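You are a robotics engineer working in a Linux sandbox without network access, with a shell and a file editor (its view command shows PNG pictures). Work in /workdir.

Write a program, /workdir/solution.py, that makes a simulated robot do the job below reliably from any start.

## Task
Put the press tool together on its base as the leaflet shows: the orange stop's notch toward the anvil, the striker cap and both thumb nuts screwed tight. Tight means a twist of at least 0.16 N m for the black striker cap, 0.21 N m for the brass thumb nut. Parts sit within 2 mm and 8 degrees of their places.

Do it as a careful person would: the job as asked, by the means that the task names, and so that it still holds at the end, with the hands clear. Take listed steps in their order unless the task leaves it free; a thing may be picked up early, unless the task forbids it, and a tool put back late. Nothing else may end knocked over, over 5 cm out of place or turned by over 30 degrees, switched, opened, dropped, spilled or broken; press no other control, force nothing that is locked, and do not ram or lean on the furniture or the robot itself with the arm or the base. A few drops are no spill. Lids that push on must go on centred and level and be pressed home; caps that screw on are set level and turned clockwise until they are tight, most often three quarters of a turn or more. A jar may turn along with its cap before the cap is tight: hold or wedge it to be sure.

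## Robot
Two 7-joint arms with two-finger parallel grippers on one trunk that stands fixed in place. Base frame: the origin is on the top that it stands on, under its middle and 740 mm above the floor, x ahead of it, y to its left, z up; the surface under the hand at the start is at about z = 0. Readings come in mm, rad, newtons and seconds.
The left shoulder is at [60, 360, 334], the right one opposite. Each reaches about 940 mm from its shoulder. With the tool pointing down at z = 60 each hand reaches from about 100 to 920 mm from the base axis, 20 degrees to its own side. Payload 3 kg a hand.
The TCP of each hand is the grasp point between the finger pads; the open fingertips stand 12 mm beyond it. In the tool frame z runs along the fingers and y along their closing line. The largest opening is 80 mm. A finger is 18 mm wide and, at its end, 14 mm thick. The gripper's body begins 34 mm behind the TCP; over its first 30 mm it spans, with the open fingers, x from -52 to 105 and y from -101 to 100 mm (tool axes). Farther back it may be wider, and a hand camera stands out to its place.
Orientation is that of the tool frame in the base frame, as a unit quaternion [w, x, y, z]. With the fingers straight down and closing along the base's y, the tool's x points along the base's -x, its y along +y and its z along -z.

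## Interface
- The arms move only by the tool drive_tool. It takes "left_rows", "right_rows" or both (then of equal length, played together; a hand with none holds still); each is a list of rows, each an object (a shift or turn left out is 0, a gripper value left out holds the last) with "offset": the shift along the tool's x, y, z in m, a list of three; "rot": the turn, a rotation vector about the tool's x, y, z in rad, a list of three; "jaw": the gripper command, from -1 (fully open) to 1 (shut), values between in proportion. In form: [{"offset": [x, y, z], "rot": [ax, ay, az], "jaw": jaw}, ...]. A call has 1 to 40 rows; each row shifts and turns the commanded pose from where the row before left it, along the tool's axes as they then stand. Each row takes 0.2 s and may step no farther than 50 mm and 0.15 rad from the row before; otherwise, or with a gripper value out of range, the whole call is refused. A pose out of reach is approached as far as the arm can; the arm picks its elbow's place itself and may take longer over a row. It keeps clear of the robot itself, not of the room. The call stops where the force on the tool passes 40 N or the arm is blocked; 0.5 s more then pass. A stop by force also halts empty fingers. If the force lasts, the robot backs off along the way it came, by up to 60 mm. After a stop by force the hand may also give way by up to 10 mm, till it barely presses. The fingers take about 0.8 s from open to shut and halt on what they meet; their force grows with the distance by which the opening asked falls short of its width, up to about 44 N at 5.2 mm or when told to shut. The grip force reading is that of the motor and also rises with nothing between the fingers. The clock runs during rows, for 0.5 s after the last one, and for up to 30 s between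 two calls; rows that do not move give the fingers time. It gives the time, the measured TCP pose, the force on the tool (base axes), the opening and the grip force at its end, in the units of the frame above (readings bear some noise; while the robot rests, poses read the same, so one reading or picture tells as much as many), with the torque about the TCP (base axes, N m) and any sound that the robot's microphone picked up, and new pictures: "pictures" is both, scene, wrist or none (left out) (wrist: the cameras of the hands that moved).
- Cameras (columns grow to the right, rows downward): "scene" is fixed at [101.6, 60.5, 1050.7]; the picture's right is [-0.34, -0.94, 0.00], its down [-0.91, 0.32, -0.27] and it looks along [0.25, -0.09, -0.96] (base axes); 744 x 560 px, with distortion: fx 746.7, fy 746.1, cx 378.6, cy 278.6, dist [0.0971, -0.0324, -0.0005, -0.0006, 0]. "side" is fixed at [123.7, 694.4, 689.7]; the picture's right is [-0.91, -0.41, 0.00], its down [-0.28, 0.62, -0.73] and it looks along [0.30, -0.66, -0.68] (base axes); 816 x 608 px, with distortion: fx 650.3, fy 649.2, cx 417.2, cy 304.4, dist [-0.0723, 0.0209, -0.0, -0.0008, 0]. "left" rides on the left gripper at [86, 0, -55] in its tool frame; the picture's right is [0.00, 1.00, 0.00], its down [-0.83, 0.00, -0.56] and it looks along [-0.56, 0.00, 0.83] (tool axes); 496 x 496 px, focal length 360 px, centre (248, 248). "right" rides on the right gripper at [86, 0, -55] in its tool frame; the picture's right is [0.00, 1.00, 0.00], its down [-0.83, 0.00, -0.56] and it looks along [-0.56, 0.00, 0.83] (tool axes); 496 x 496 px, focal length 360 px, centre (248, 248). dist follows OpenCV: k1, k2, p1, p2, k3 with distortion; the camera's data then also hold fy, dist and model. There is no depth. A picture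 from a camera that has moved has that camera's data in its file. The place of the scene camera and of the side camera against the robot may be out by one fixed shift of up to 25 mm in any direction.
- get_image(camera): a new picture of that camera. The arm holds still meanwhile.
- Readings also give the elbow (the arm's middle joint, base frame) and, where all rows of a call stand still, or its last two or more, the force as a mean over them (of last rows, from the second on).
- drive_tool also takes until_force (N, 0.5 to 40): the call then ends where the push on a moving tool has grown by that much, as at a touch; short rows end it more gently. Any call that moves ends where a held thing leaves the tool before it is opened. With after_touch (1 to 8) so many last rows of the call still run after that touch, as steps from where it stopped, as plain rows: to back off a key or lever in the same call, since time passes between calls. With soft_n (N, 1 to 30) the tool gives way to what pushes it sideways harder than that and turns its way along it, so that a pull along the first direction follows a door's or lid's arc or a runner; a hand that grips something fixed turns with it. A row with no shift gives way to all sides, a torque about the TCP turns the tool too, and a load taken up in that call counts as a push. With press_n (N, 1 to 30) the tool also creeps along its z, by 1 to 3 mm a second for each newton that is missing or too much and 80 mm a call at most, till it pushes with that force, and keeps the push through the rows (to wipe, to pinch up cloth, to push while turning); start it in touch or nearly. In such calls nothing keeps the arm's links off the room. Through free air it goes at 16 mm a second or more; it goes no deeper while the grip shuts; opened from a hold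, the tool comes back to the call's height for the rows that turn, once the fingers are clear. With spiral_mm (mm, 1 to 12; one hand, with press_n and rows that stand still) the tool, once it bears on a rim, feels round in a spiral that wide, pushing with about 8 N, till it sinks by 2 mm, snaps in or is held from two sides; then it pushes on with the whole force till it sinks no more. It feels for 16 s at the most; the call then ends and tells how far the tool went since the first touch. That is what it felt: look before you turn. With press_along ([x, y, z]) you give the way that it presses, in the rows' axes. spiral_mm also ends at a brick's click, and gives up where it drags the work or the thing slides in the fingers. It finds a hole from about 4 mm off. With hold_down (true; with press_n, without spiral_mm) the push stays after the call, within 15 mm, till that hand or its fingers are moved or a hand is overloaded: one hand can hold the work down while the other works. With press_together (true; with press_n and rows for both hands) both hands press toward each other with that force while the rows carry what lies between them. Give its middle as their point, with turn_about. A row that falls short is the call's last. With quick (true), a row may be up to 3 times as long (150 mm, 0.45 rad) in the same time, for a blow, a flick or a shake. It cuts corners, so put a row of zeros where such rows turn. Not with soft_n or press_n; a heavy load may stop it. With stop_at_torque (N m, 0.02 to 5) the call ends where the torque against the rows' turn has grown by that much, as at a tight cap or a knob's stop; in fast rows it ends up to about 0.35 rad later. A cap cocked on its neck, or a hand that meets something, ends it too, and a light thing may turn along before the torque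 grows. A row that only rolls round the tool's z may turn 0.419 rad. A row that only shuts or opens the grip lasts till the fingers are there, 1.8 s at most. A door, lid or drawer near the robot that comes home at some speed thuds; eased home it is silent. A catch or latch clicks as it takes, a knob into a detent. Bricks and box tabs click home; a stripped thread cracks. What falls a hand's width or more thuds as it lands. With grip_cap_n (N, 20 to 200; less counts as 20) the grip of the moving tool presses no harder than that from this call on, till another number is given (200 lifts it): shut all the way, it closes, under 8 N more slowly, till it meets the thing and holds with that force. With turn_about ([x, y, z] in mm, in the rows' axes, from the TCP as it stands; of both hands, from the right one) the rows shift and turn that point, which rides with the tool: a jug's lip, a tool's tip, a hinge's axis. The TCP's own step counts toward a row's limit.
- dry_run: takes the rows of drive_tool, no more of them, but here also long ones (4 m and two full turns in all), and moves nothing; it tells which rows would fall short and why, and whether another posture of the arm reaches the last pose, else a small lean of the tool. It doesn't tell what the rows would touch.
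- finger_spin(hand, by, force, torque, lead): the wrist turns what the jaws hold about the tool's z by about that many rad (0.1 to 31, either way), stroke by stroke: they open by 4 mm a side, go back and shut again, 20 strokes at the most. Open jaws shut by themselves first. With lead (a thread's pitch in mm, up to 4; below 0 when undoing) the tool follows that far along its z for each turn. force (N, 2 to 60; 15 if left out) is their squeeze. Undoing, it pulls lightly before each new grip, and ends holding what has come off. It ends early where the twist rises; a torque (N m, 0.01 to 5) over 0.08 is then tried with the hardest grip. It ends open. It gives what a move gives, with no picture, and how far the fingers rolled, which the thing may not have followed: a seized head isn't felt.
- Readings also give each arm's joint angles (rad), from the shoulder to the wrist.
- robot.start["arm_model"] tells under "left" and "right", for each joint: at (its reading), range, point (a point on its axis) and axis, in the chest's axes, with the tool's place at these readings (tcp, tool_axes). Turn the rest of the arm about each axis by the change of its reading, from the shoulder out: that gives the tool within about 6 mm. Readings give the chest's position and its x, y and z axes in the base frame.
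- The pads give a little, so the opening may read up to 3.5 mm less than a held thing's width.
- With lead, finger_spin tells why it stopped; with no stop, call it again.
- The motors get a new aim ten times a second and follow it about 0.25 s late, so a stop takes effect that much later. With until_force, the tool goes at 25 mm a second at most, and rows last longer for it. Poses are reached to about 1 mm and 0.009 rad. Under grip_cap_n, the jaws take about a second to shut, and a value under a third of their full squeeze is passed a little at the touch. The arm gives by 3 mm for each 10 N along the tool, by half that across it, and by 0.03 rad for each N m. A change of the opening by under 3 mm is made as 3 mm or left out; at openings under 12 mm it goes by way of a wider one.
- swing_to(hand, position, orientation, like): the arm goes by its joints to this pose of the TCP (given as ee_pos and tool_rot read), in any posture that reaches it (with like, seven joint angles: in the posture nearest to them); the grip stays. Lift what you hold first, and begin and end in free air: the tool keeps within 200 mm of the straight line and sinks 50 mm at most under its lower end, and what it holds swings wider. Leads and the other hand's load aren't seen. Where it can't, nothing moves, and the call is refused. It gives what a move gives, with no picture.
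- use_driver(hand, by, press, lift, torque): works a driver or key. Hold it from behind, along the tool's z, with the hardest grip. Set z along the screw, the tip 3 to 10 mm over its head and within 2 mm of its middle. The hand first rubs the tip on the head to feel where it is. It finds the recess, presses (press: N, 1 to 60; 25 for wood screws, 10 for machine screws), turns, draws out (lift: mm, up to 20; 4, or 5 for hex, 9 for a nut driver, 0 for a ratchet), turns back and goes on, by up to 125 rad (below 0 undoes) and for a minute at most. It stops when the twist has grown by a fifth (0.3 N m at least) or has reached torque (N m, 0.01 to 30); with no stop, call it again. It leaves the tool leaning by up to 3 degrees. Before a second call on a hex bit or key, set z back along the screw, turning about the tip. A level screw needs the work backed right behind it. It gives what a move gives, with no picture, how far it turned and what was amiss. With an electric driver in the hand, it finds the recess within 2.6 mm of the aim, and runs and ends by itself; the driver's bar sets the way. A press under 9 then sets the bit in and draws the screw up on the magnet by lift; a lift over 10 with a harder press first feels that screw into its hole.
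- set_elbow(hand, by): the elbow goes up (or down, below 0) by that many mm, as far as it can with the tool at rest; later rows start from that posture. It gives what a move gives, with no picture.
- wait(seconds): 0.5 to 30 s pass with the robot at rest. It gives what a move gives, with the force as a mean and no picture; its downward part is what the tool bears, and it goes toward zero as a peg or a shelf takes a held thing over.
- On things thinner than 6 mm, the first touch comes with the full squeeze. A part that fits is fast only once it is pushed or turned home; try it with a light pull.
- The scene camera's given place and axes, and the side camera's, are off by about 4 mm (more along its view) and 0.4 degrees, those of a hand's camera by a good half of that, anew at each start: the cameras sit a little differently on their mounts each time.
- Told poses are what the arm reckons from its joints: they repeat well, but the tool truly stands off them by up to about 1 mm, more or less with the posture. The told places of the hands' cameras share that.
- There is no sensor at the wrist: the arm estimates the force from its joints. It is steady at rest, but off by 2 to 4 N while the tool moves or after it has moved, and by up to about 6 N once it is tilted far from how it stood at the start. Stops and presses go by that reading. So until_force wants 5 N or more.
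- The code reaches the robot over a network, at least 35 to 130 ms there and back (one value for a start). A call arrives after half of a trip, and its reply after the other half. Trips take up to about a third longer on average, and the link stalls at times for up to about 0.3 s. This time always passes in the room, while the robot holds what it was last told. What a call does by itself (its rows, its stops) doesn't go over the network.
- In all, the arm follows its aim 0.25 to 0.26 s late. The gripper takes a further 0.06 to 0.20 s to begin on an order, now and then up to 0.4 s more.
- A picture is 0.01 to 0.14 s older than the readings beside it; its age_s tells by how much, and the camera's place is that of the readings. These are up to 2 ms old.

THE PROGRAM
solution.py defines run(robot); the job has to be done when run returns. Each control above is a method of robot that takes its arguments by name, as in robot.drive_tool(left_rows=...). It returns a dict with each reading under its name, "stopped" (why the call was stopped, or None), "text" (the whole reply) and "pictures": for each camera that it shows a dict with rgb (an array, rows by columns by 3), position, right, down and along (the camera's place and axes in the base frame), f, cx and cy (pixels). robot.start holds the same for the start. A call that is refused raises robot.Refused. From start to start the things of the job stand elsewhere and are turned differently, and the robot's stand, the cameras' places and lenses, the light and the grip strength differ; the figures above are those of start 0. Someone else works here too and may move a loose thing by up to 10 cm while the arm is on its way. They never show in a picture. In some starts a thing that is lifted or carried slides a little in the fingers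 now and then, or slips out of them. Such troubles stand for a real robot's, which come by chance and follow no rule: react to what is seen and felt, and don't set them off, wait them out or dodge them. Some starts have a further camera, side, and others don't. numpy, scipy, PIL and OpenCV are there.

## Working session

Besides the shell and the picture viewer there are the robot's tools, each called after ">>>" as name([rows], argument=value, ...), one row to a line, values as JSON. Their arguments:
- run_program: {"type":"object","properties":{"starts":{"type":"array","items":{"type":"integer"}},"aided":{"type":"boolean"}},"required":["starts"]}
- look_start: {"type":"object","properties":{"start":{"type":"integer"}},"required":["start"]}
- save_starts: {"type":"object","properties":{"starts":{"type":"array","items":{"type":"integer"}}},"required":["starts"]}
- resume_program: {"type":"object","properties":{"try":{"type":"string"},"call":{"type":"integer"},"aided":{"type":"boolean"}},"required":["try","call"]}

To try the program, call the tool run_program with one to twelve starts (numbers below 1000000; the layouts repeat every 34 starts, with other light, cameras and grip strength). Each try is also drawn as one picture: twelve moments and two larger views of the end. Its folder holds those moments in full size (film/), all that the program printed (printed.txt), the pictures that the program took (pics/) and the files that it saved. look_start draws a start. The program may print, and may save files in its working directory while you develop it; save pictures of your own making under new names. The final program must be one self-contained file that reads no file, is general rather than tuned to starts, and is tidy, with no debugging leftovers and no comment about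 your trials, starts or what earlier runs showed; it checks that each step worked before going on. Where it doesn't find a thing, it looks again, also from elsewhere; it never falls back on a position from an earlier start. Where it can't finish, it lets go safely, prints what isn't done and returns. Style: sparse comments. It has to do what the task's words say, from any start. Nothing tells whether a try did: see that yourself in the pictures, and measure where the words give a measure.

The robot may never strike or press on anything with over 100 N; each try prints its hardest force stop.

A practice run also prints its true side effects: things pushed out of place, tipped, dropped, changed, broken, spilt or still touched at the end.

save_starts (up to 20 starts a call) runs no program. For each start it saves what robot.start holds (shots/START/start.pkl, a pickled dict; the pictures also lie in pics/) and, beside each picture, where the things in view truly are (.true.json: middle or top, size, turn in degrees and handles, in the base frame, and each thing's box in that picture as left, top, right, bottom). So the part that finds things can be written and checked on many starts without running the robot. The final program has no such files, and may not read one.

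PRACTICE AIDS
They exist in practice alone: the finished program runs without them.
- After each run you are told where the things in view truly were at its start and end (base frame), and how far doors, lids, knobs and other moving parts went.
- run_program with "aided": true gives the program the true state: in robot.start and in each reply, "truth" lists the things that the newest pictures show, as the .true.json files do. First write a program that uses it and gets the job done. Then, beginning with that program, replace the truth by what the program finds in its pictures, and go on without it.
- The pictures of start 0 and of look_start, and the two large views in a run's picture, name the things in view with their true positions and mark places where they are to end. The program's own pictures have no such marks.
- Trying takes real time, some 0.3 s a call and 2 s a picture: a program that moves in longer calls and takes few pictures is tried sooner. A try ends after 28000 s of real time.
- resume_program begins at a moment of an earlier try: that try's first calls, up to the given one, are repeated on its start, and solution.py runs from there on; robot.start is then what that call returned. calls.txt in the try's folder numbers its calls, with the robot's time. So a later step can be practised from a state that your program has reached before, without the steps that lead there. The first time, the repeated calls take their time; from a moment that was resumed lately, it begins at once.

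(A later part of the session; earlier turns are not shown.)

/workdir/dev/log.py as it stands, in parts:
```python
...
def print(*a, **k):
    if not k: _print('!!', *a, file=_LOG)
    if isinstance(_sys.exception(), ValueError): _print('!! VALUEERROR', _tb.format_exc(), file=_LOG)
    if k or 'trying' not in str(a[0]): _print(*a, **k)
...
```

>>> run_program(starts=[348,349,350,351,352,353,354,355,356,357,358,359])

```text
start 348: the program ran to its end; ended at 801 s after 586 calls; force stops 0; side effects: none; picture: runs/039_start348/film.png
truly, at the start (base frame, mm): press tool base middle [209.0, 119.0, 61.0], turned -128.0 degrees; brass anvil middle [330.0, -112.0, 11.0], turned 49.0 degrees; steel dowel middle [422.0, -229.0, 23.0], turned -94.0 degrees; steel dowel middle [419.0, -269.0, 23.0], turned -94.0 degrees; orange back stop middle [397.0, 104.0, 6.0], turned -167.0 degrees; black stop collar middle [340.0, 192.0, 13.0], turned 137.0 degrees; blue die spring middle [144.0, -65.0, 16.0], turned -28.0 degrees; black stop collar middle [545.0, -311.0, 13.0], turned 0.0 degrees; blue die spring middle [340.0, 51.0, 16.0], turned 41.0 degrees; silver stripper plate middle [286.0, 317.0, 18.0], turned -63.0 degrees; red top plate middle [430.0, 333.0, 23.0], turned 167.0 degrees; steel punch middle [194.0, -75.0, 34.0], turned -24.0 degrees; black striker cap middle [242.0, -150.0, 16.0], turned 87.0 degrees; brass thumb nut middle [336.0, -190.0, 8.0], turned 21.0 degrees; brass thumb nut middle [228.0, -272.0, 8.0], turned -91.0 degrees; press tool leaflet middle [603.0, 50.0, 133.0], turned -89.0 degrees
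truly, at the end (base frame, mm): press tool base middle [209.0, 118.0, 61.0], turned -129.0 degrees; brass anvil middle [210.0, 118.0, 25.0], turned 85.0 degrees; steel dowel middle [252.0, 115.0, 31.0], turned 6.0 degrees; steel dowel middle [222.0, 77.0, 31.0], turned -38.0 degrees; orange back stop middle [235.0, 98.0, 30.0], turned -128.0 degrees; black stop collar middle [247.0, 165.0, 37.0], turned 142.0 degrees; blue die spring middle [172.0, 71.0, 74.0], turned -77.0 degrees; black stop collar middle [172.0, 72.0, 37.0], turned 73.0 degrees; blue die spring middle [247.0, 165.0, 74.0], turned 62.0 degrees; silver stripper plate middle [209.0, 119.0, 54.0], turned -129.0 degrees; red top plate middle [209.0, 118.0, 100.0], turned -129.0 degrees; steel punch middle [209.0, 118.0, 85.0], turned -3.0 degrees; black striker cap middle [209.0, 118.0, 120.0], turned -117.0 degrees; brass thumb nut middle [247.0, 165.0, 112.0], turned 43.0 degrees; brass thumb nut middle [172.0, 72.0, 112.0], turned 108.0 degrees
The press tool is together.

start 349: the program ran to its end; ended at 759 s after 549 calls; force stops 0; side effects: none; picture: runs/039_start349/film.png
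truly, at the start (base frame, mm): press tool base middle [358.0, 27.0, 61.0], turned -99.0 degrees; brass anvil middle [216.0, 45.0, 11.0], turned -140.0 degrees; steel dowel middle [279.0, -195.0, 23.0], turned -88.0 degrees; steel dowel middle [280.0, -235.0, 23.0], turned -88.0 degrees; orange back stop middle [131.0, 94.0, 6.0], turned 178.0 degrees; black stop collar middle [459.0, -141.0, 13.0], turned 129.0 degrees; blue die spring middle [348.0, -253.0, 16.0], turned -67.0 degrees; black stop collar middle [207.0, -19.0, 13.0], turned -6.0 degrees; blue die spring middle [286.0, -369.0, 16.0], turned -53.0 degrees; silver stripper plate middle [283.0, 255.0, 18.0], turned -97.0 degrees; red top plate middle [438.0, 223.0, 24.0], turned -68.0 degrees; steel punch middle [113.0, -179.0, 34.0], turned 120.0 degrees; black striker cap middle [467.0, -31.0, 16.0], turned 173.0 degrees; brass thumb nut middle [214.0, -321.0, 8.0], turned -89.0 degrees; brass thumb nut middle [433.0, -246.0, 8.0], turned 101.0 degrees; wooden pin block middle [280.0, -241.0, 10.0], turned -88.0 degrees
truly, at the end (base frame, mm): press tool base middle [357.0, 27.0, 61.0], turned -99.0 degrees; brass anvil middle [358.0, 27.0, 25.0], turned -149.0 degrees; steel dowel middle [396.0, 45.0, 31.0], turned -24.0 degrees; steel dowel middle [389.0, -3.0, 31.0], turned -41.0 degrees; orange back stop middle [391.0, 21.0, 30.0], turned -99.0 degrees; black stop collar middle [348.0, -32.0, 37.0], turned 149.0 degrees; blue die spring middle [366.0, 86.0, 74.0], turned -46.0 degrees; black stop collar middle [367.0, 86.0, 37.0], turned -16.0 degrees; blue die spring middle [347.0, -32.0, 74.0], turned -17.0 degrees; silver stripper plate middle [357.0, 27.0, 54.0], turned -99.0 degrees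; red top plate middle [357.0, 26.0, 100.0], turned -100.0 degrees; steel punch middle [357.0, 27.0, 85.0], turned 37.0 degrees; black striker cap middle [357.0, 26.0, 120.0], turned -161.0 degrees; brass thumb nut middle [348.0, -32.0, 112.0], turned -35.0 degrees; brass thumb nut middle [367.0, 86.0, 112.0], turned 98.0 degrees
The press tool is together.

start 350: the program ran to its end; ended at 998 s after 630 calls; force stops 0; side effects: none; picture: runs/039_start350/film.png
truly, at the start (base frame, mm): press tool base middle [327.0, 118.0, 61.0], turned 74.0 degrees; brass anvil middle [315.0, -343.0, 11.0], turned -38.0 degrees; steel dowel middle [326.0, -167.0, 23.0], turned -85.0 degrees; steel dowel middle [329.0, -207.0, 23.0], turned -85.0 degrees; orange back stop middle [117.0, 107.0, 6.0], turned 95.0 degrees; black stop collar middle [397.0, -14.0, 13.0], turned 42.0 degrees; blue die spring middle [220.0, -183.0, 16.0], turned -62.0 degrees; black stop collar middle [234.0, -68.0, 13.0], turned 85.0 degrees; blue die spring middle [440.0, -277.0, 16.0], turned 179.0 degrees; silver stripper plate middle [229.0, 374.0, 18.0], turned -80.0 degrees; red top plate middle [423.0, 314.0, 10.0], turned -94.0 degrees; steel punch middle [259.0, -296.0, 34.0], turned 153.0 degrees; black striker cap middle [181.0, -243.0, 16.0], turned 179.0 degrees; brass thumb nut middle [447.0, 58.0, 8.0], turned -5.0 degrees; brass thumb nut middle [417.0, -127.0, 8.0], turned 74.0 degrees; press tool leaflet middle [624.0, 21.0, 133.0], turned -88.0 degrees
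truly, at the end (base frame, mm): press tool base middle [327.0, 119.0, 61.0], turned 75.0 degrees; brass anvil middle [327.0, 119.0, 25.0], turned -24.0 degrees; steel dowel middle [285.0, 105.0, 31.0], turned -30.0 degrees; steel dowel middle [299.0, 152.0, 31.0], turned -60.0 degrees; orange back stop middle [294.0, 128.0, 30.0], turned 75.0 degrees; black stop collar middle [311.0, 61.0, 37.0], turned 58.0 degrees; blue die spring middle [310.0, 61.0, 74.0], turned 97.0 degrees; black stop collar middle [343.0, 176.0, 37.0], turned 85.0 degrees; blue die spring middle [343.0, 177.0, 74.0], turned -129.0 degrees; silver stripper plate middle [327.0, 119.0, 54.0], turned -105.0 degrees; red top plate middle [327.0, 119.0, 100.0], turned -106.0 degrees; steel punch middle [327.0, 119.0, 85.0], turned -176.0 degrees; black striker cap middle [327.0, 119.0, 120.0], turned 120.0 degrees; brass thumb nut middle [311.0, 61.0, 112.0], turned -29.0 degrees; brass thumb nut middle [343.0, 177.0, 112.0], turned 74.0 degrees
the spring is not in the fingers; trying again
the plate is not in the fingers; trying again
the punch is not in the fingers; trying again
The press tool is together.

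start 351: the program ran to its end; ended at 1101 s after 754 calls; force stops 0; side effects: none; picture: runs/039_start351/film.png
truly, at the start (base frame, mm): press tool base middle [339.0, -436.0, 61.0], turned -88.0 degrees; brass anvil middle [240.0, -387.0, 11.0], turned -79.0 degrees; steel dowel middle [339.0, -677.0, 23.0], turned -86.0 degrees; steel dowel middle [342.0, -717.0, 23.0], turned -86.0 degrees; orange back stop middle [233.0, -49.0, 6.0], turned 17.0 degrees; black stop collar middle [431.0, -712.0, 13.0], turned 174.0 degrees; blue die spring middle [125.0, -760.0, 16.0], turned 179.0 degrees; black stop collar middle [103.0, -584.0, 13.0], turned -117.0 degrees; blue die spring middle [390.0, -290.0, 16.0], turned -150.0 degrees; silver stripper plate middle [240.0, -186.0, 18.0], turned -95.0 degrees; red top plate middle [413.0, -176.0, 23.0], turned -168.0 degrees; steel punch middle [302.0, -593.0, 34.0], turned 72.0 degrees; black striker cap middle [118.0, -668.0, 16.0], turned -78.0 degrees; brass thumb nut middle [209.0, -476.0, 8.0], turned 132.0 degrees; brass thumb nut middle [187.0, -875.0, 8.0], turned 166.0 degrees; yellow flat plunger middle [368.0, 37.0, 21.0], turned -90.0 degrees
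truly, at the end (base frame, mm): press tool base middle [339.0, -436.0, 61.0], turned -88.0 degrees; brass anvil middle [339.0, -436.0, 25.0], turned -93.0 degrees; steel dowel middle [374.0, -411.0, 31.0], turned -68.0 degrees; steel dowel middle [375.0, -459.0, 31.0], turned -28.0 degrees; orange back stop middle [372.0, -435.0, 30.0], turned -88.0 degrees; black stop collar middle [341.0, -496.0, 37.0], turned -142.0 degrees; blue die spring middle [340.0, -496.0, 74.0], turned -95.0 degrees; black stop collar middle [337.0, -375.0, 37.0], turned -26.0 degrees; blue die spring middle [336.0, -375.0, 74.0], turned -156.0 degrees; silver stripper plate middle [339.0, -436.0, 54.0], turned -88.0 degrees; red top plate middle [339.0, -436.0, 100.0], turned -89.0 degrees; steel punch middle [338.0, -435.0, 85.0], turned 110.0 degrees; black striker cap middle [339.0, -436.0, 120.0], turned -17.0 degrees; brass thumb nut middle [337.0, -376.0, 112.0], turned -128.0 degrees; brass thumb nut middle [340.0, -496.0, 112.0], turned -180.0 degrees
the left arm was stopped on its way: stopped (left hand): the held thing left the tool; the commanded pose is now the measured one; trying again
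the punch is not in the fingers; trying again
The press tool is together.

start 352: the program ran to its end; ended at 828 s after 549 calls; force stops 0; side effects: none; picture: runs/039_start352/film.png
truly, at the start (base frame, mm): press tool base middle [236.0, -72.0, 61.0], turned 127.0 degrees; brass anvil middle [390.0, 55.0, 11.0], turned 27.0 degrees; steel dowel middle [389.0, -295.0, 23.0], turned -79.0 degrees; steel dowel middle [397.0, -334.0, 23.0], turned -79.0 degrees; orange back stop middle [128.0, 73.0, 6.0], turned -23.0 degrees; black stop collar middle [334.0, -219.0, 13.0], turned -1.0 degrees; blue die spring middle [399.0, -119.0, 16.0], turned 36.0 degrees; black stop collar middle [411.0, -64.0, 13.0], turned 82.0 degrees; blue die spring middle [480.0, -315.0, 16.0], turned 160.0 degrees; silver stripper plate middle [211.0, 251.0, 18.0], turned -103.0 degrees; red top plate middle [375.0, 199.0, 19.0], turned -106.0 degrees; steel punch middle [534.0, -369.0, 34.0], turned -42.0 degrees; black striker cap middle [198.0, -212.0, 16.0], turned -63.0 degrees; brass thumb nut middle [293.0, -327.0, 8.0], turned 5.0 degrees; brass thumb nut middle [274.0, -400.0, 8.0], turned -121.0 degrees; press tool leaflet middle [625.0, -73.0, 133.0], turned -92.0 degrees
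truly, at the end (base frame, mm): press tool base middle [236.0, -72.0, 61.0], turned 127.0 degrees; brass anvil middle [236.0, -71.0, 25.0], turned -11.0 degrees; steel dowel middle [221.0, -113.0, 31.0], turned -137.0 degrees; steel dowel middle [193.0, -74.0, 31.0], turned -98.0 degrees; orange back stop middle [208.0, -92.0, 30.0], turned 127.0 degrees; black stop collar middle [272.0, -120.0, 37.0], turned 6.0 degrees; blue die spring middle [272.0, -119.0, 74.0], turned 22.0 degrees; black stop collar middle [200.0, -24.0, 37.0], turned 103.0 degrees; blue die spring middle [200.0, -23.0, 74.0], turned -136.0 degrees; silver stripper plate middle [235.0, -71.0, 54.0], turned -53.0 degrees; red top plate middle [236.0, -71.0, 100.0], turned 127.0 degrees; steel punch middle [236.0, -71.0, 85.0], turned 25.0 degrees; black striker cap middle [236.0, -71.0, 120.0], turned -56.0 degrees; brass thumb nut middle [272.0, -120.0, 112.0], turned 11.0 degrees; brass thumb nut middle [200.0, -24.0, 112.0], turned 164.0 degrees
The press tool is together.

start 353: the program ran to its end; ended at 872 s after 571 calls; force stops 0; side effects: none; picture: runs/039_start353/film.png
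truly, at the start (base frame, mm): press tool base middle [241.0, -4.0, 61.0], turned -89.0 degrees; brass anvil middle [267.0, -212.0, 11.0], turned 160.0 degrees; steel dowel middle [236.0, -316.0, 23.0], turned -74.0 degrees; steel dowel middle [247.0, -354.0, 23.0], turned -74.0 degrees; orange back stop middle [316.0, 142.0, 6.0], turned -57.0 degrees; black stop collar middle [347.0, 64.0, 13.0], turned 66.0 degrees; blue die spring middle [428.0, -6.0, 16.0], turned 86.0 degrees; black stop collar middle [373.0, -230.0, 13.0], turned 174.0 degrees; blue die spring middle [367.0, -182.0, 16.0], turned 118.0 degrees; silver stripper plate middle [236.0, 290.0, 18.0], turned -110.0 degrees; red top plate middle [127.0, 93.0, 10.0], turned 106.0 degrees; steel punch middle [146.0, -151.0, 34.0], turned 13.0 degrees; black striker cap middle [493.0, -344.0, 16.0], turned -47.0 degrees; brass thumb nut middle [57.0, -172.0, 8.0], turned 84.0 degrees; brass thumb nut middle [83.0, -53.0, 8.0], turned -51.0 degrees; press tool leaflet middle [566.0, -29.0, 133.0], turned -86.0 degrees
truly, at the end (base frame, mm): press tool base middle [240.0, -4.0, 61.0], turned -88.0 degrees; brass anvil middle [240.0, -4.0, 25.0], turned 176.0 degrees; steel dowel middle [275.0, 21.0, 31.0], turned -149.0 degrees; steel dowel middle [276.0, -27.0, 31.0], turned -134.0 degrees; orange back stop middle [273.0, -3.0, 30.0], turned -88.0 degrees; black stop collar middle [238.0, 56.0, 37.0], turned 82.0 degrees; blue die spring middle [238.0, 56.0, 74.0], turned 114.0 degrees; black stop collar middle [242.0, -64.0, 37.0], turned -69.0 degrees; blue die spring middle [242.0, -64.0, 74.0], turned 104.0 degrees; silver stripper plate middle [240.0, -4.0, 54.0], turned -88.0 degrees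; red top plate middle [240.0, -4.0, 100.0], turned 92.0 degrees; steel punch middle [240.0, -4.0, 85.0], turned 31.0 degrees; black striker cap middle [240.0, -4.0, 120.0], turned 20.0 degrees; brass thumb nut middle [242.0, -64.0, 112.0], turned -31.0 degrees; brass thumb nut middle [238.0, 56.0, 112.0], turned -29.0 degrees
The press tool is together.

start 354: the program ran to its end; ended at 912 s after 414 calls; force stops 0; side effects: none; picture: runs/039_start354/film.png
truly, at the start (base frame, mm): press tool base middle [384.0, -373.0, 61.0], turned 2.0 degrees; brass anvil middle [266.0, -481.0, 11.0], turned 116.0 degrees; steel dowel middle [380.0, -627.0, 23.0], turned -90.0 degrees; steel dowel middle [380.0, -667.0, 23.0], turned -90.0 degrees; orange back stop middle [329.0, -230.0, 6.0], turned -143.0 degrees; black stop collar middle [437.0, -203.0, 13.0], turned 140.0 degrees; blue die spring middle [420.0, -528.0, 16.0], turned -40.0 degrees; black stop collar middle [343.0, -560.0, 13.0], turned 176.0 degrees; blue die spring middle [484.0, -687.0, 16.0], turned 174.0 degrees; silver stripper plate middle [369.0, -5.0, 18.0], turned -123.0 degrees; red top plate middle [205.0, -330.0, 10.0], turned 81.0 degrees; steel punch middle [196.0, -483.0, 34.0], turned 51.0 degrees; black striker cap middle [121.0, -702.0, 16.0], turned -149.0 degrees; brass thumb nut middle [250.0, -607.0, 8.0], turned -57.0 degrees; brass thumb nut middle [298.0, -741.0, 8.0], turned 140.0 degrees; wooden pin block middle [380.0, -673.0, 10.0], turned -90.0 degrees
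truly, at the end (base frame, mm): press tool base middle [384.0, -373.0, 61.0], turned 2.0 degrees; brass anvil middle [384.0, -372.0, 25.0], turned -6.0 degrees; steel dowel middle [358.0, -337.0, 31.0], turned -43.0 degrees; steel dowel middle [406.0, -336.0, 31.0], turned -32.0 degrees; orange back stop middle [382.0, -339.0, 30.0], turned 2.0 degrees; black stop collar middle [443.0, -370.0, 37.0], turned 97.0 degrees; blue die spring middle [323.0, -375.0, 74.0], turned -8.0 degrees; black stop collar middle [323.0, -375.0, 37.0], turned -155.0 degrees; blue die spring middle [444.0, -371.0, 74.0], turned -137.0 degrees; silver stripper plate middle [383.0, -373.0, 54.0], turned -178.0 degrees; red top plate middle [384.0, -373.0, 100.0], turned -178.0 degrees; steel punch middle [459.0, -703.0, 9.0], turned 64.0 degrees; black striker cap middle [121.0, -702.0, 16.0], turned -149.0 degrees; brass thumb nut middle [250.0, -607.0, 8.0], turned -57.0 degrees; brass thumb nut middle [298.0, -741.0, 8.0], turned 140.0 degrees
the right hand did not get through: stopped in row 2 (right hand): the held thing left the tool; the commanded pose is now the measured one; trying again
the left arm was stopped on its way: stopped (left hand): the held thing left the tool; the commanded pose is now the measured one; trying again
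the plate is not in the fingers; trying again
the left hand did not get through: stopped in row 5 (left hand): the held thing left the tool; the commanded pose is now the measured one; trying again
the right arm was stopped on its way: stopped (right hand): the held thing left the tool; the commanded pose is now the measured one; trying again
the punch is not in the fingers; trying again
there is no place to put the punch down; trying again
there is no place to put the punch down; trying again
there is no place to put the punch down; trying again
there is no place to put the punch down; trying again
there is no place to put the punch down; trying again
there is no place to put the punch down; trying again
there is no place to put the punch down; trying again
there is no place to put the punch down; trying again
there is no place to put the punch down; trying again
there is no place to put the punch down; trying again
there is no place to put the punch down; trying again
there is no place to put the punch down; trying again
there is no place to put the punch down; trying again
there is no place to put the punch down; trying again
there is no place to put the punch down; trying again
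there is no place to put the punch down; trying again
there is no place to put the punch down; trying again
there is no place to put the punch down; trying again
Giving up: the punch could not be put in its place
Not done: punch, cap, nut, nut

start 355: the program ran to its end; ended at 2327 s after 1216 calls; force stops 0; side effects: none; picture: runs/039_start355/film.png
truly, at the start (base frame, mm): press tool base middle [315.0, -438.0, 61.0], turned -90.0 degrees; brass anvil middle [73.0, -603.0, 11.0], turned -151.0 degrees; steel dowel middle [272.0, -650.0, 23.0], turned -80.0 degrees; steel dowel middle [278.0, -690.0, 23.0], turned -80.0 degrees; orange back stop middle [481.0, -378.0, 6.0], turned -123.0 degrees; black stop collar middle [341.0, -806.0, 13.0], turned -143.0 degrees; blue die spring middle [145.0, -720.0, 16.0], turned -147.0 degrees; black stop collar middle [183.0, -460.0, 13.0], turned 93.0 degrees; blue die spring middle [416.0, -718.0, 16.0], turned -162.0 degrees; silver stripper plate middle [190.0, -212.0, 18.0], turned -62.0 degrees; red top plate middle [283.0, -123.0, 23.0], turned -56.0 degrees; steel punch middle [128.0, -778.0, 34.0], turned 3.0 degrees; black striker cap middle [362.0, -706.0, 16.0], turned 12.0 degrees; brass thumb nut middle [194.0, -543.0, 8.0], turned 133.0 degrees; brass thumb nut middle [427.0, -557.0, 8.0], turned 49.0 degrees; yellow flat plunger middle [368.0, 37.0, 21.0], turned -90.0 degrees
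truly, at the end (base frame, mm): press tool base middle [333.0, -416.0, 61.0], turned -77.0 degrees; brass anvil middle [333.0, -416.0, 25.0], turned -47.0 degrees; steel dowel middle [362.0, -384.0, 31.0], turned -17.0 degrees; steel dowel middle [373.0, -431.0, 31.0], turned -31.0 degrees; orange back stop middle [366.0, -408.0, 30.0], turned -76.0 degrees; black stop collar middle [346.0, -475.0, 37.0], turned 80.0 degrees; blue die spring middle [346.0, -475.0, 74.0], turned -84.0 degrees; black stop collar middle [318.0, -358.0, 37.0], turned -178.0 degrees; blue die spring middle [318.0, -357.0, 74.0], turned -99.0 degrees; silver stripper plate middle [333.0, -417.0, 54.0], turned -77.0 degrees; red top plate middle [332.0, -416.0, 100.0], turned 103.0 degrees; steel punch middle [333.0, -416.0, 85.0], turned 96.0 degrees; black striker cap middle [332.0, -416.0, 120.0], turned 56.0 degrees; brass thumb nut middle [347.0, -475.0, 112.0], turned 143.0 degrees; brass thumb nut middle [319.0, -358.0, 112.0], turned 60.0 degrees
the left hand could not turn back; trying again
the nut is not on its seat; trying again
the nut did not come tight; trying again
Giving up: the nut was not found
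Not done: nut

start 356: the program ran to its end; ended at 1029 s after 664 calls; force stops 0; side effects: none; picture: runs/039_start356/film.png
truly, at the start (base frame, mm): press tool base middle [317.0, -113.0, 61.0], turned 91.0 degrees; brass anvil middle [266.0, -386.0, 11.0], turned 31.0 degrees; steel dowel middle [366.0, -447.0, 23.0], turned -98.0 degrees; steel dowel middle [360.0, -486.0, 23.0], turned -98.0 degrees; orange back stop middle [334.0, 48.0, 6.0], turned -23.0 degrees; black stop collar middle [143.0, -203.0, 13.0], turned -21.0 degrees; blue die spring middle [210.0, -201.0, 16.0], turned -76.0 degrees; black stop collar middle [252.0, -442.0, 13.0], turned -144.0 degrees; blue die spring middle [445.0, -286.0, 16.0], turned 136.0 degrees; silver stripper plate middle [224.0, 193.0, 18.0], turned -105.0 degrees; red top plate middle [465.0, -72.0, 10.0], turned -90.0 degrees; steel punch middle [160.0, -259.0, 34.0], turned 139.0 degrees; black striker cap middle [146.0, -550.0, 16.0], turned 65.0 degrees; brass thumb nut middle [464.0, -372.0, 8.0], turned -138.0 degrees; brass thumb nut middle [269.0, -252.0, 8.0], turned -132.0 degrees; press tool leaflet middle [622.0, -150.0, 133.0], turned -89.0 degrees
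truly, at the end (base frame, mm): press tool base middle [318.0, -114.0, 61.0], turned 92.0 degrees; brass anvil middle [318.0, -114.0, 25.0], turned 19.0 degrees; steel dowel middle [281.0, -92.0, 31.0], turned -5.0 degrees; steel dowel middle [283.0, -139.0, 31.0], turned 18.0 degrees; orange back stop middle [284.0, -115.0, 30.0], turned 93.0 degrees; black stop collar middle [320.0, -174.0, 37.0], turned 26.0 degrees; blue die spring middle [320.0, -174.0, 74.0], turned -65.0 degrees; black stop collar middle [315.0, -54.0, 37.0], turned 160.0 degrees; blue die spring middle [315.0, -54.0, 74.0], turned 159.0 degrees; silver stripper plate middle [318.0, -114.0, 54.0], turned -88.0 degrees; red top plate middle [318.0, -114.0, 100.0], turned 92.0 degrees; steel punch middle [318.0, -114.0, 85.0], turned 174.0 degrees; black striker cap middle [318.0, -114.0, 120.0], turned 35.0 degrees; brass thumb nut middle [315.0, -54.0, 112.0], turned -122.0 degrees; brass thumb nut middle [320.0, -174.0, 112.0], turned -149.0 degrees
the right arm was stopped on its way: stopped (right hand): the held thing left the tool; the commanded pose is now the measured one; trying again
the plate has tipped in the fingers; trying again
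the right arm was stopped on its way: stopped (right hand): the held thing left the tool; the commanded pose is now the measured one; trying again
The press tool is together.

start 357: the program ran to its end; ended at 896 s after 592 calls; force stops 0; side effects: none; picture: runs/039_start357/film.png
truly, at the start (base frame, mm): press tool base middle [241.0, 18.0, 61.0], turned 39.0 degrees; brass anvil middle [222.0, -398.0, 11.0], turned -23.0 degrees; steel dowel middle [380.0, -327.0, 23.0], turned -90.0 degrees; steel dowel middle [380.0, -367.0, 23.0], turned -90.0 degrees; orange back stop middle [377.0, -138.0, 6.0], turned 72.0 degrees; black stop collar middle [289.0, -127.0, 13.0], turned -51.0 degrees; blue die spring middle [320.0, -245.0, 16.0], turned -46.0 degrees; black stop collar middle [163.0, -192.0, 13.0], turned 110.0 degrees; blue die spring middle [471.0, -314.0, 16.0], turned 173.0 degrees; silver stripper plate middle [237.0, 278.0, 18.0], turned -99.0 degrees; red top plate middle [371.0, 261.0, 24.0], turned -150.0 degrees; steel punch middle [584.0, -372.0, 34.0], turned -126.0 degrees; black striker cap middle [538.0, -301.0, 16.0], turned 32.0 degrees; brass thumb nut middle [241.0, -248.0, 8.0], turned -23.0 degrees; brass thumb nut middle [380.0, -544.0, 8.0], turned 125.0 degrees; press tool leaflet middle [594.0, -21.0, 133.0], turned -87.0 degrees
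truly, at the end (base frame, mm): press tool base middle [241.0, 18.0, 61.0], turned 39.0 degrees; brass anvil middle [242.0, 18.0, 25.0], turned -104.0 degrees; steel dowel middle [200.0, 31.0, 31.0], turned -81.0 degrees; steel dowel middle [237.0, 61.0, 31.0], turned -95.0 degrees; orange back stop middle [221.0, 44.0, 30.0], turned 39.0 degrees; black stop collar middle [195.0, -20.0, 37.0], turned -57.0 degrees; blue die spring middle [195.0, -20.0, 74.0], turned 78.0 degrees; black stop collar middle [288.0, 55.0, 37.0], turned -17.0 degrees; blue die spring middle [288.0, 55.0, 74.0], turned -133.0 degrees; silver stripper plate middle [241.0, 17.0, 54.0], turned 39.0 degrees; red top plate middle [241.0, 17.0, 100.0], turned -141.0 degrees; steel punch middle [241.0, 18.0, 85.0], turned -45.0 degrees; black striker cap middle [241.0, 17.0, 120.0], turned 115.0 degrees; brass thumb nut middle [195.0, -20.0, 112.0], turned -38.0 degrees; brass thumb nut middle [288.0, 56.0, 112.0], turned -168.0 degrees
the spring is not in the fingers; trying again
The press tool is together.

start 358: the program ran to its end; ended at 848 s after 581 calls; force stops 0; side effects: none; picture: runs/039_start358/film.png
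truly, at the start (base frame, mm): press tool base middle [405.0, 120.0, 61.0], turned 110.0 degrees; brass anvil middle [481.0, -78.0, 11.0], turned -2.0 degrees; steel dowel middle [376.0, -252.0, 23.0], turned -92.0 degrees; steel dowel middle [374.0, -292.0, 23.0], turned -92.0 degrees; orange back stop middle [109.0, 177.0, 6.0], turned 47.0 degrees; black stop collar middle [297.0, -300.0, 13.0], turned -109.0 degrees; blue die spring middle [255.0, -185.0, 16.0], turned -164.0 degrees; black stop collar middle [197.0, 108.0, 13.0], turned 21.0 degrees; blue die spring middle [151.0, -35.0, 16.0], turned 174.0 degrees; silver stripper plate middle [378.0, 350.0, 18.0], turned -84.0 degrees; red top plate middle [507.0, 443.0, 17.0], turned 34.0 degrees; steel punch middle [445.0, -214.0, 34.0], turned -123.0 degrees; black striker cap middle [256.0, 60.0, 16.0], turned -32.0 degrees; brass thumb nut middle [419.0, -74.0, 8.0], turned 94.0 degrees; brass thumb nut middle [295.0, -11.0, 8.0], turned -172.0 degrees; press tool leaflet middle [621.0, 64.0, 133.0], turned -92.0 degrees
truly, at the end (base frame, mm): press tool base middle [405.0, 120.0, 61.0], turned 110.0 degrees; brass anvil middle [405.0, 120.0, 25.0], turned -12.0 degrees; steel dowel middle [380.0, 85.0, 31.0], turned 49.0 degrees; steel dowel middle [363.0, 131.0, 31.0], turned -46.0 degrees; orange back stop middle [374.0, 109.0, 30.0], turned 110.0 degrees; black stop collar middle [385.0, 176.0, 37.0], turned -18.0 degrees; blue die spring middle [385.0, 177.0, 74.0], turned -100.0 degrees; black stop collar middle [425.0, 64.0, 37.0], turned -4.0 degrees; blue die spring middle [426.0, 63.0, 74.0], turned 149.0 degrees; silver stripper plate middle [405.0, 120.0, 54.0], turned -70.0 degrees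; red top plate middle [405.0, 120.0, 100.0], turned -71.0 degrees; steel punch middle [405.0, 120.0, 85.0], turned -84.0 degrees; black striker cap middle [405.0, 120.0, 120.0], turned -13.0 degrees; brass thumb nut middle [425.0, 64.0, 112.0], turned 76.0 degrees; brass thumb nut middle [385.0, 177.0, 112.0], turned 175.0 degrees
the plate slid in the fingers; trying again
the punch is not in the fingers; trying again
The press tool is together.

start 359: the program ran to its end; ended at 837 s after 570 calls; force stops 0; side effects: none; picture: runs/039_start359/film.png
truly, at the start (base frame, mm): press tool base middle [242.0, -62.0, 61.0], turned 109.0 degrees; brass anvil middle [250.0, -293.0, 11.0], turned 59.0 degrees; steel dowel middle [365.0, -344.0, 23.0], turned -94.0 degrees; steel dowel middle [362.0, -384.0, 23.0], turned -94.0 degrees; orange back stop middle [80.0, -214.0, 6.0], turned -176.0 degrees; black stop collar middle [244.0, -345.0, 13.0], turned -82.0 degrees; blue die spring middle [318.0, -195.0, 16.0], turned 123.0 degrees; black stop collar middle [404.0, -83.0, 13.0], turned 97.0 degrees; blue die spring middle [319.0, -574.0, 16.0], turned -104.0 degrees; silver stripper plate middle [215.0, 150.0, 18.0], turned -65.0 degrees; red top plate middle [379.0, 107.0, 18.0], turned -79.0 degrees; steel punch middle [472.0, -260.0, 34.0], turned -61.0 degrees; black striker cap middle [210.0, -553.0, 16.0], turned -88.0 degrees; brass thumb nut middle [447.0, -531.0, 8.0], turned -113.0 degrees; brass thumb nut middle [431.0, -595.0, 8.0], turned 156.0 degrees; press tool leaflet middle [627.0, -82.0, 133.0], turned -90.0 degrees
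truly, at the end (base frame, mm): press tool base middle [242.0, -62.0, 61.0], turned 109.0 degrees; brass anvil middle [241.0, -61.0, 25.0], turned 78.0 degrees; steel dowel middle [216.0, -96.0, 31.0], turned -162.0 degrees; steel dowel middle [200.0, -51.0, 31.0], turned 5.0 degrees; orange back stop middle [210.0, -73.0, 30.0], turned 110.0 degrees; black stop collar middle [221.0, -5.0, 37.0], turned 177.0 degrees; blue die spring middle [262.0, -118.0, 74.0], turned 126.0 degrees; black stop collar middle [261.0, -118.0, 37.0], turned 72.0 degrees; blue die spring middle [221.0, -5.0, 74.0], turned -20.0 degrees; silver stripper plate middle [242.0, -62.0, 54.0], turned -71.0 degrees; red top plate middle [241.0, -61.0, 100.0], turned -71.0 degrees; steel punch middle [242.0, -61.0, 85.0], turned -58.0 degrees; black striker cap middle [241.0, -61.0, 120.0], turned -113.0 degrees; brass thumb nut middle [261.0, -118.0, 112.0], turned -108.0 degrees; brass thumb nut middle [222.0, -5.0, 112.0], turned -139.0 degrees
The press tool is together.
```

```bash
cd /workdir; ls runs/039_start354 runs/039_start354/pics | head -20; ls runs/039_start354/pics | tail -20; wc -l runs/039_start354/calls.txt; sed -n '340,420p' runs/039_start354/calls.txt | cut -c1-200; cat dev/mp.py dev/tp.py
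```

```text
runs/039_start354:
calls.txt
film
film.png
pics
printed.txt
solution.py

runs/039_start354/pics:
000_left.json
000_left.png
000_right.json
000_right.png
000_scene.json
000_scene.png
000_side.json
000_side.png
005_right.json
005_right.png
007_right.json
399_left.json
399_left.png
403_right.json
403_right.png
406_right.json
406_right.png
409_right.json
409_right.png
419_right.json
419_right.png
424_left.json
424_left.png
426_left.json
426_left.png
430_right.json
430_right.png
434_left.json
434_left.png
436_left.json
436_left.png
412 runs/039_start354/calls.txt
340 617.7 s swing_to
341 619.0 s swing_to
342 620.1 s swing_to
343 621.3 s drive_tool
344 622.8 s wait
345 623.2 s drive_tool
346 624.8 s drive_tool
347 627.1 s drive_tool
348 628.5 s drive_tool
349 631.9 s swing_to
350 631.9 s get_image
351 651.1 s swing_to
352 653.5 s swing_to
353 653.6 s get_image
354 656.9 s swing_to
355 656.9 s get_image
356 660.4 s swing_to
357 664.9 s swing_to
358 664.9 s get_image
359 686.2 s drive_tool
360 688.4 s swing_to
361 688.4 s get_image
362 690.0 s drive_tool
363 691.5 s drive_tool
364 691.5 s get_image
365 692.6 s drive_tool
366 693.7 s drive_tool
367 695.0 s drive_tool
368 696.9 s swing_to
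369 698.8 s swing_to
370 700.0 s swing_to
371 701.2 s swing_to
372 702.2 s swing_to
373 702.2 s get_image
374 704.5 s swing_to
375 706.0 s swing_to
376 707.2 s swing_to
377 710.4 s swing_to
378 710.4 s get_image
379 714.4 s swing_to
380 714.4 s get_image
381 719.0 s swing_to
382 720.5 s swing_to
383 721.9 s swing_to
384 721.9 s get_image
385 723.8 s swing_to
386 725.2 s swing_to
387 727.6 s swing_to
388 727.7 s get_image
389 731.6 s swing_to
390 731.6 s get_image
391 740.7 s wait
392 749.0 s wait
393 757.0 s wait
394 764.7 s wait
395 772.7 s wait
396 780.6 s wait
397 788.5 s wait
398 796.6 s wait
399 804.3 s wait
400 812.0 s wait
401 819.4 s wait
402 827.1 s wait
403 835.1 s wait
404 843.2 s wait
405 851.2 s wait
406 859.1 s wait
407 866.9 s wait
408 875.9 s swing_to
409 906.7 s drive_tool
410 908.0 s drive_tool
411 909.2 s drive_tool
412 912.0 s swing_to
import sys,glob,cv2,numpy as np
run,cols,scale=sys.argv[1],int(sys.argv[2]),float(sys.argv[3])
ims=[]
for n in sys.argv[4:]:
    f=glob.glob(f'/workdir/runs/{run}/pics/{int(n):03d}_*.png')[0]
    im=cv2.resize(cv2.imread(f),None,fx=scale,fy=scale,interpolation=cv2.INTER_AREA)
    cv2.putText(im,f.split('/')[-1][:-4],(4,16),0,0.55,(0,255,255),2); ims.append(im)
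while len(ims)%cols: ims.append(ims[0]*0)
cv2.imwrite('/workdir/view/a.png',np.vstack([np.hstack(ims[i:i+cols]) for i in range(0,len(ims),cols)]))
# pictures of a run without logs
import sys; sys.path.insert(0,'/workdir/dev')
from tw import *
import json
def raw(run,n,name=None):
    f=glob.glob(f'/workdir/runs/{run}/pics/{n:03d}_{name or "*"}.png')[0]
    return f[:-4].split('_')[-1],dict(json.load(open(f[:-3]+'json')),rgb=cv2.imread(f)[:,:,::-1])
def mounts(run):
    rig=Rig(FakeRobot(start(0)))
    for f in sorted(glob.glob(f'/workdir/runs/{run}/pics/0[0-3]*_[lr]*.png')):
        n,c=os.path.basename(f)[:-4].split('_'); rig.hands[c=='right'].calibrate(raw(run,int(n),c)[1])
    return {h.name:h.mount for h in rig.hands}
def pic(run,n,M,gap=80):
    c,d=raw(run,n); tool=told_place(d)@CAMERA_MOUNT.inverse()
    p=Picture(d,tool@M[c]); p.tool=tool; p.rgb=d['rgb']
    return p.without(Thing('fingers',tool,shape=finger_shape(gap)))
```

```bash
cd /workdir && sed -n 60,160p src/40_hand.py; grep -n -i "stop\|refus" runs/039_start355/calls.txt | cut -c1-220 | head -40
```

```text
    def rows(self, start, poses, step):
        rows = []
        for goal in poses:
            length, angle = start.apart(goal)
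            count = int(max(length / step, angle / 0.13)) + 1
            for i in range(count):
                a, b = start.toward(goal, i / count), start.toward(goal, (i + 1) / count)
                change = a.inverse() @ b
                rows.append({"offset": (change.pos / 1000).tolist(), "rot": to_rotvec(change.rot).tolist()})
            start = goal
        return rows

    def drive(self, rows, goal=None, **options):
        """Plays rows; returns why they stopped early, or None."""
        for first in range(0, len(rows), 40):
            stopped = self.rig.call("drive_tool", **{f"{self.name}_rows": rows[first:first + 40]}, **options)
            if stopped:
                break
        if not stopped and goal and np.any(np.greater(goal.apart(self.pose), (7, 0.08))):
            stopped = "fell short"
        self.aim = self.pose if stopped or goal is None else goal
        return stopped

    def move(self, *poses, step=30.0, gap=None, **options):
        """Goes through poses on straight lines."""
        rows = self.rows(self.aim, poses, step)
        if gap is not None:
            rows[0]["jaw"] = 1 - gap / 40
        return self.drive(rows, poses[-1], **options)

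    def must_move(self, *poses, **options):
        stopped = self.move(*poses, **options)
        if stopped:
            raise Trouble(f"the {self.name} hand did not get through: {stopped}")

    def shift(self, by, **options):
        return self.move(self.aim.moved(by), **options)

    def turn(self, angle, feed, **options):
        """Turns the tool clockwise about the plumb line through its TCP while lowering it."""
        down = -self.aim.rot[2]
        axis, most = (UP, 0.41) if down[2] > 0.998 else (down, 0.14)
        count = int(abs(angle) / most) + 1
        rows = [{"rot": (axis * angle / count).tolist()} for _ in range(count)]
        rows[count // 2]["offset"] = (down * feed / 1000).tolist()
        return self.drive(rows, Pose(self.aim.pos - feed * UP, self.aim.rot @ from_rotvec(axis * angle)), **options)

    def turn_back(self, pose):
        if self.turn(-to_rotvec(pose.rot @ self.aim.rot.T)[2], (self.aim.pos - pose.pos)[2]):
            raise Trouble(f"the {self.name} hand could not turn back")

    def settle(self, pose, point=(0, 0, 0)):
        """Corrects the aim until a point of the tool stands where the pose puts it."""
        for tolerance in (0.5, 0.7):
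            now = self.pose
            miss, turn = pose(point) - now(point), to_rotvec(pose.rot @ now.rot.T)
            if np.linalg.norm(miss * (1, 1, 0.5)) < tolerance and np.linalg.norm(turn) < 0.012:
                break
            rot = from_rotvec(0.8 * turn) @ self.aim.rot
            self.must_move(Pose(self.aim(point) + 0.7 * miss - rot @ point, rot))

    def set_jaws(self, gap):
        for _ in range(3):
            if not self.drive([{"jaw": 1 - min(gap, OPEN) / 40}], self.aim):
                break

    def swing(self, q):
        pose = self.arm.tool(q)
        stopped = self.rig.call("swing_to", hand=self.name, position=pose.pos.tolist(), like=(q * self.arm.signs).tolist(),
                                orientation=np.roll(Rotation.from_matrix(pose.rot).as_quat(), 1).tolist())
        self.aim = self.pose if stopped else pose
        return stopped

    def calibrate(self, data):
        """Finds where the camera sits from the dark outlines of the open pads."""
        grey = np.mean(data["rgb"], axis=2)
        around = np.concatenate([(8.7, y, 2) + grid(9, 1.0, np.eye(3)[1:]) for y in (45, -45)])
        levels = sample(cv2.blur(grey, (3, 3)), Picture(data, CAMERA_MOUNT).project(around))
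        for dark in np.maximum(np.percentile(levels, (25, 40)), 5):
            outlines = Picture(dict(data, rgb=np.dstack([50 * np.clip(grey / dark, 1.2, 2.2)] * 3)), CAMERA_MOUNT)
            guess = slide(OPEN_PADS, Pose(), [outlines], grid(9.5, 0.7, np.eye(3)))
            fit = Fit(OPEN_PADS, guess, [outlines], freedoms(5 * np.eye(3)), (4, 3, 2.5))
            if fit.share > self.mount_share:
                self.mount, self.mount_share = CAMERA_MOUNT.moved(-fit.pose.pos), fit.share

    def picture(self, data=None):
        """A picture whose camera place follows from the tool's; `tool` holds the tool's pose."""
        data = data or self.rig.robot.get_image(camera=self.name)["pictures"][self.name]
        if self.gap > OPEN - 0.4 and self.mount_share < 0.93:
            self.calibrate(data)
        tool = Pose(self.read("ee_pos"), told_place(data).rot @ CAMERA_MOUNT.rot.T)
        picture = Picture(data, tool @ self.mount, self.table)
        if picture.sees_table:
            self.table = picture.table
        picture.tool = tool
        robot = [Thing("fingers", tool, shape=finger_shape(self.gap))] + MAST
        for hand in self.rig.hands:
            links = body_balls(hand.arm, hand.q)
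            robot += [Links(links[:FIRST_WRIST] if hand is self else links), arm_mount(hand.arm.shoulder, 0)]
        return picture.without(*robot)
```

```bash
cd /workdir && python3 dev/mp.py 039_start354 4 0.75 403 406 409 419 424 426 430 434 436; ls runs/039_start354/pics | grep png | tail -22 | tr '\n' ' '; echo; python3 - <<'E'
import re,itertools
L=[l.split() for l in open('/workdir/runs/039_start355/calls.txt')]
out=[];
for k,g in itertools.groupby(L,key=lambda l:l[3]):
    g=list(g)
    if k=='drive_tool' and len(g)>14 or k=='wait': out.append(f'{g[0][0]}-{g[-1][0]} {k} t{g[0][1]}')
print(out)
E
ls runs/039_start355/pics | grep png | tr '\n' ' ' | sed 's/.png//g' | cut -c700-
```

```text
333_left.png 339_left.png 343_right.png 346_right.png 357_right.png 359_right.png 361_right.png 366_left.png 373_right.png 376_right.png 394_right.png 397_left.png 399_left.png 403_right.png 406_right.png 409_right.png 419_right.png 424_left.png 426_left.png 430_right.png 434_left.png 436_left.png 
['319-434 drive_tool t551.2', '457-670 drive_tool t749.9', '671-671 wait t989.9', '878-878 wait t1603.4', '903-1049 drive_tool t1641.7']
4_right 1226_right 1228_right 122_right 1230_right 1232_right 1234_left 1236_left 1239_left 1241_left 1244_left 1247_left 1249_left 1251_left 1255_right 1259_left 125_right 1263_right 1265_right 1267_right 1272_left 1276_right 1280_left 137_left 141_right 143_right 147_right 150_right 160_right 162_right 167_right 172_right 175_right 181_right 183_right 187_right 190_right 194_right 200_right 202_right 207_right 213_left 216_left 224_left 226_left 233_left 238_right 242_right 248_right 250_right 255_right 259_right 261_right 263_right 265_right 267_right 270_right 272_right 274_right 277_right 281_right 286_right 288_right 292_right 297_left 300_left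 306_left 308_left 312_left 319_right 322_right 328_right 330_right 335_right 338_right 341_right 346_right 348_right 353_right 358_right 480_right 483_right 486_right 490_right 492_right 496_right 502_left 725_left 747_left 752_right 760_right 762_right 764_right 768_left 772_right 774_right 776_right 780_left 782_left 786_right 788_right 791_left 794_left 796_left 798_left 800_left 802_left 806_right 810_left 814_right 816_right 818_right 820_right 822_right 825_right 827_right 830_left 834_right 836_right 838_right 841_right 844_right 846_right 848_right 850_right 852_right 854_right 856_right 859_left 862_left 865_right 867_right 869_right 871_right 874_left 880_right 884_right 886_right 888_right 890_right 893_left 896_right 898_right 900_right 902_right 905_right 907_right 909_right 911_left 913_left 915_left 917_left 919_right 922_left 926_right 931_left 935_right 939_left 941_left 944_left 946_left 950_right 952_right 954_right 960_right 963_right 969_right 971_right 976_right 979_right 
```

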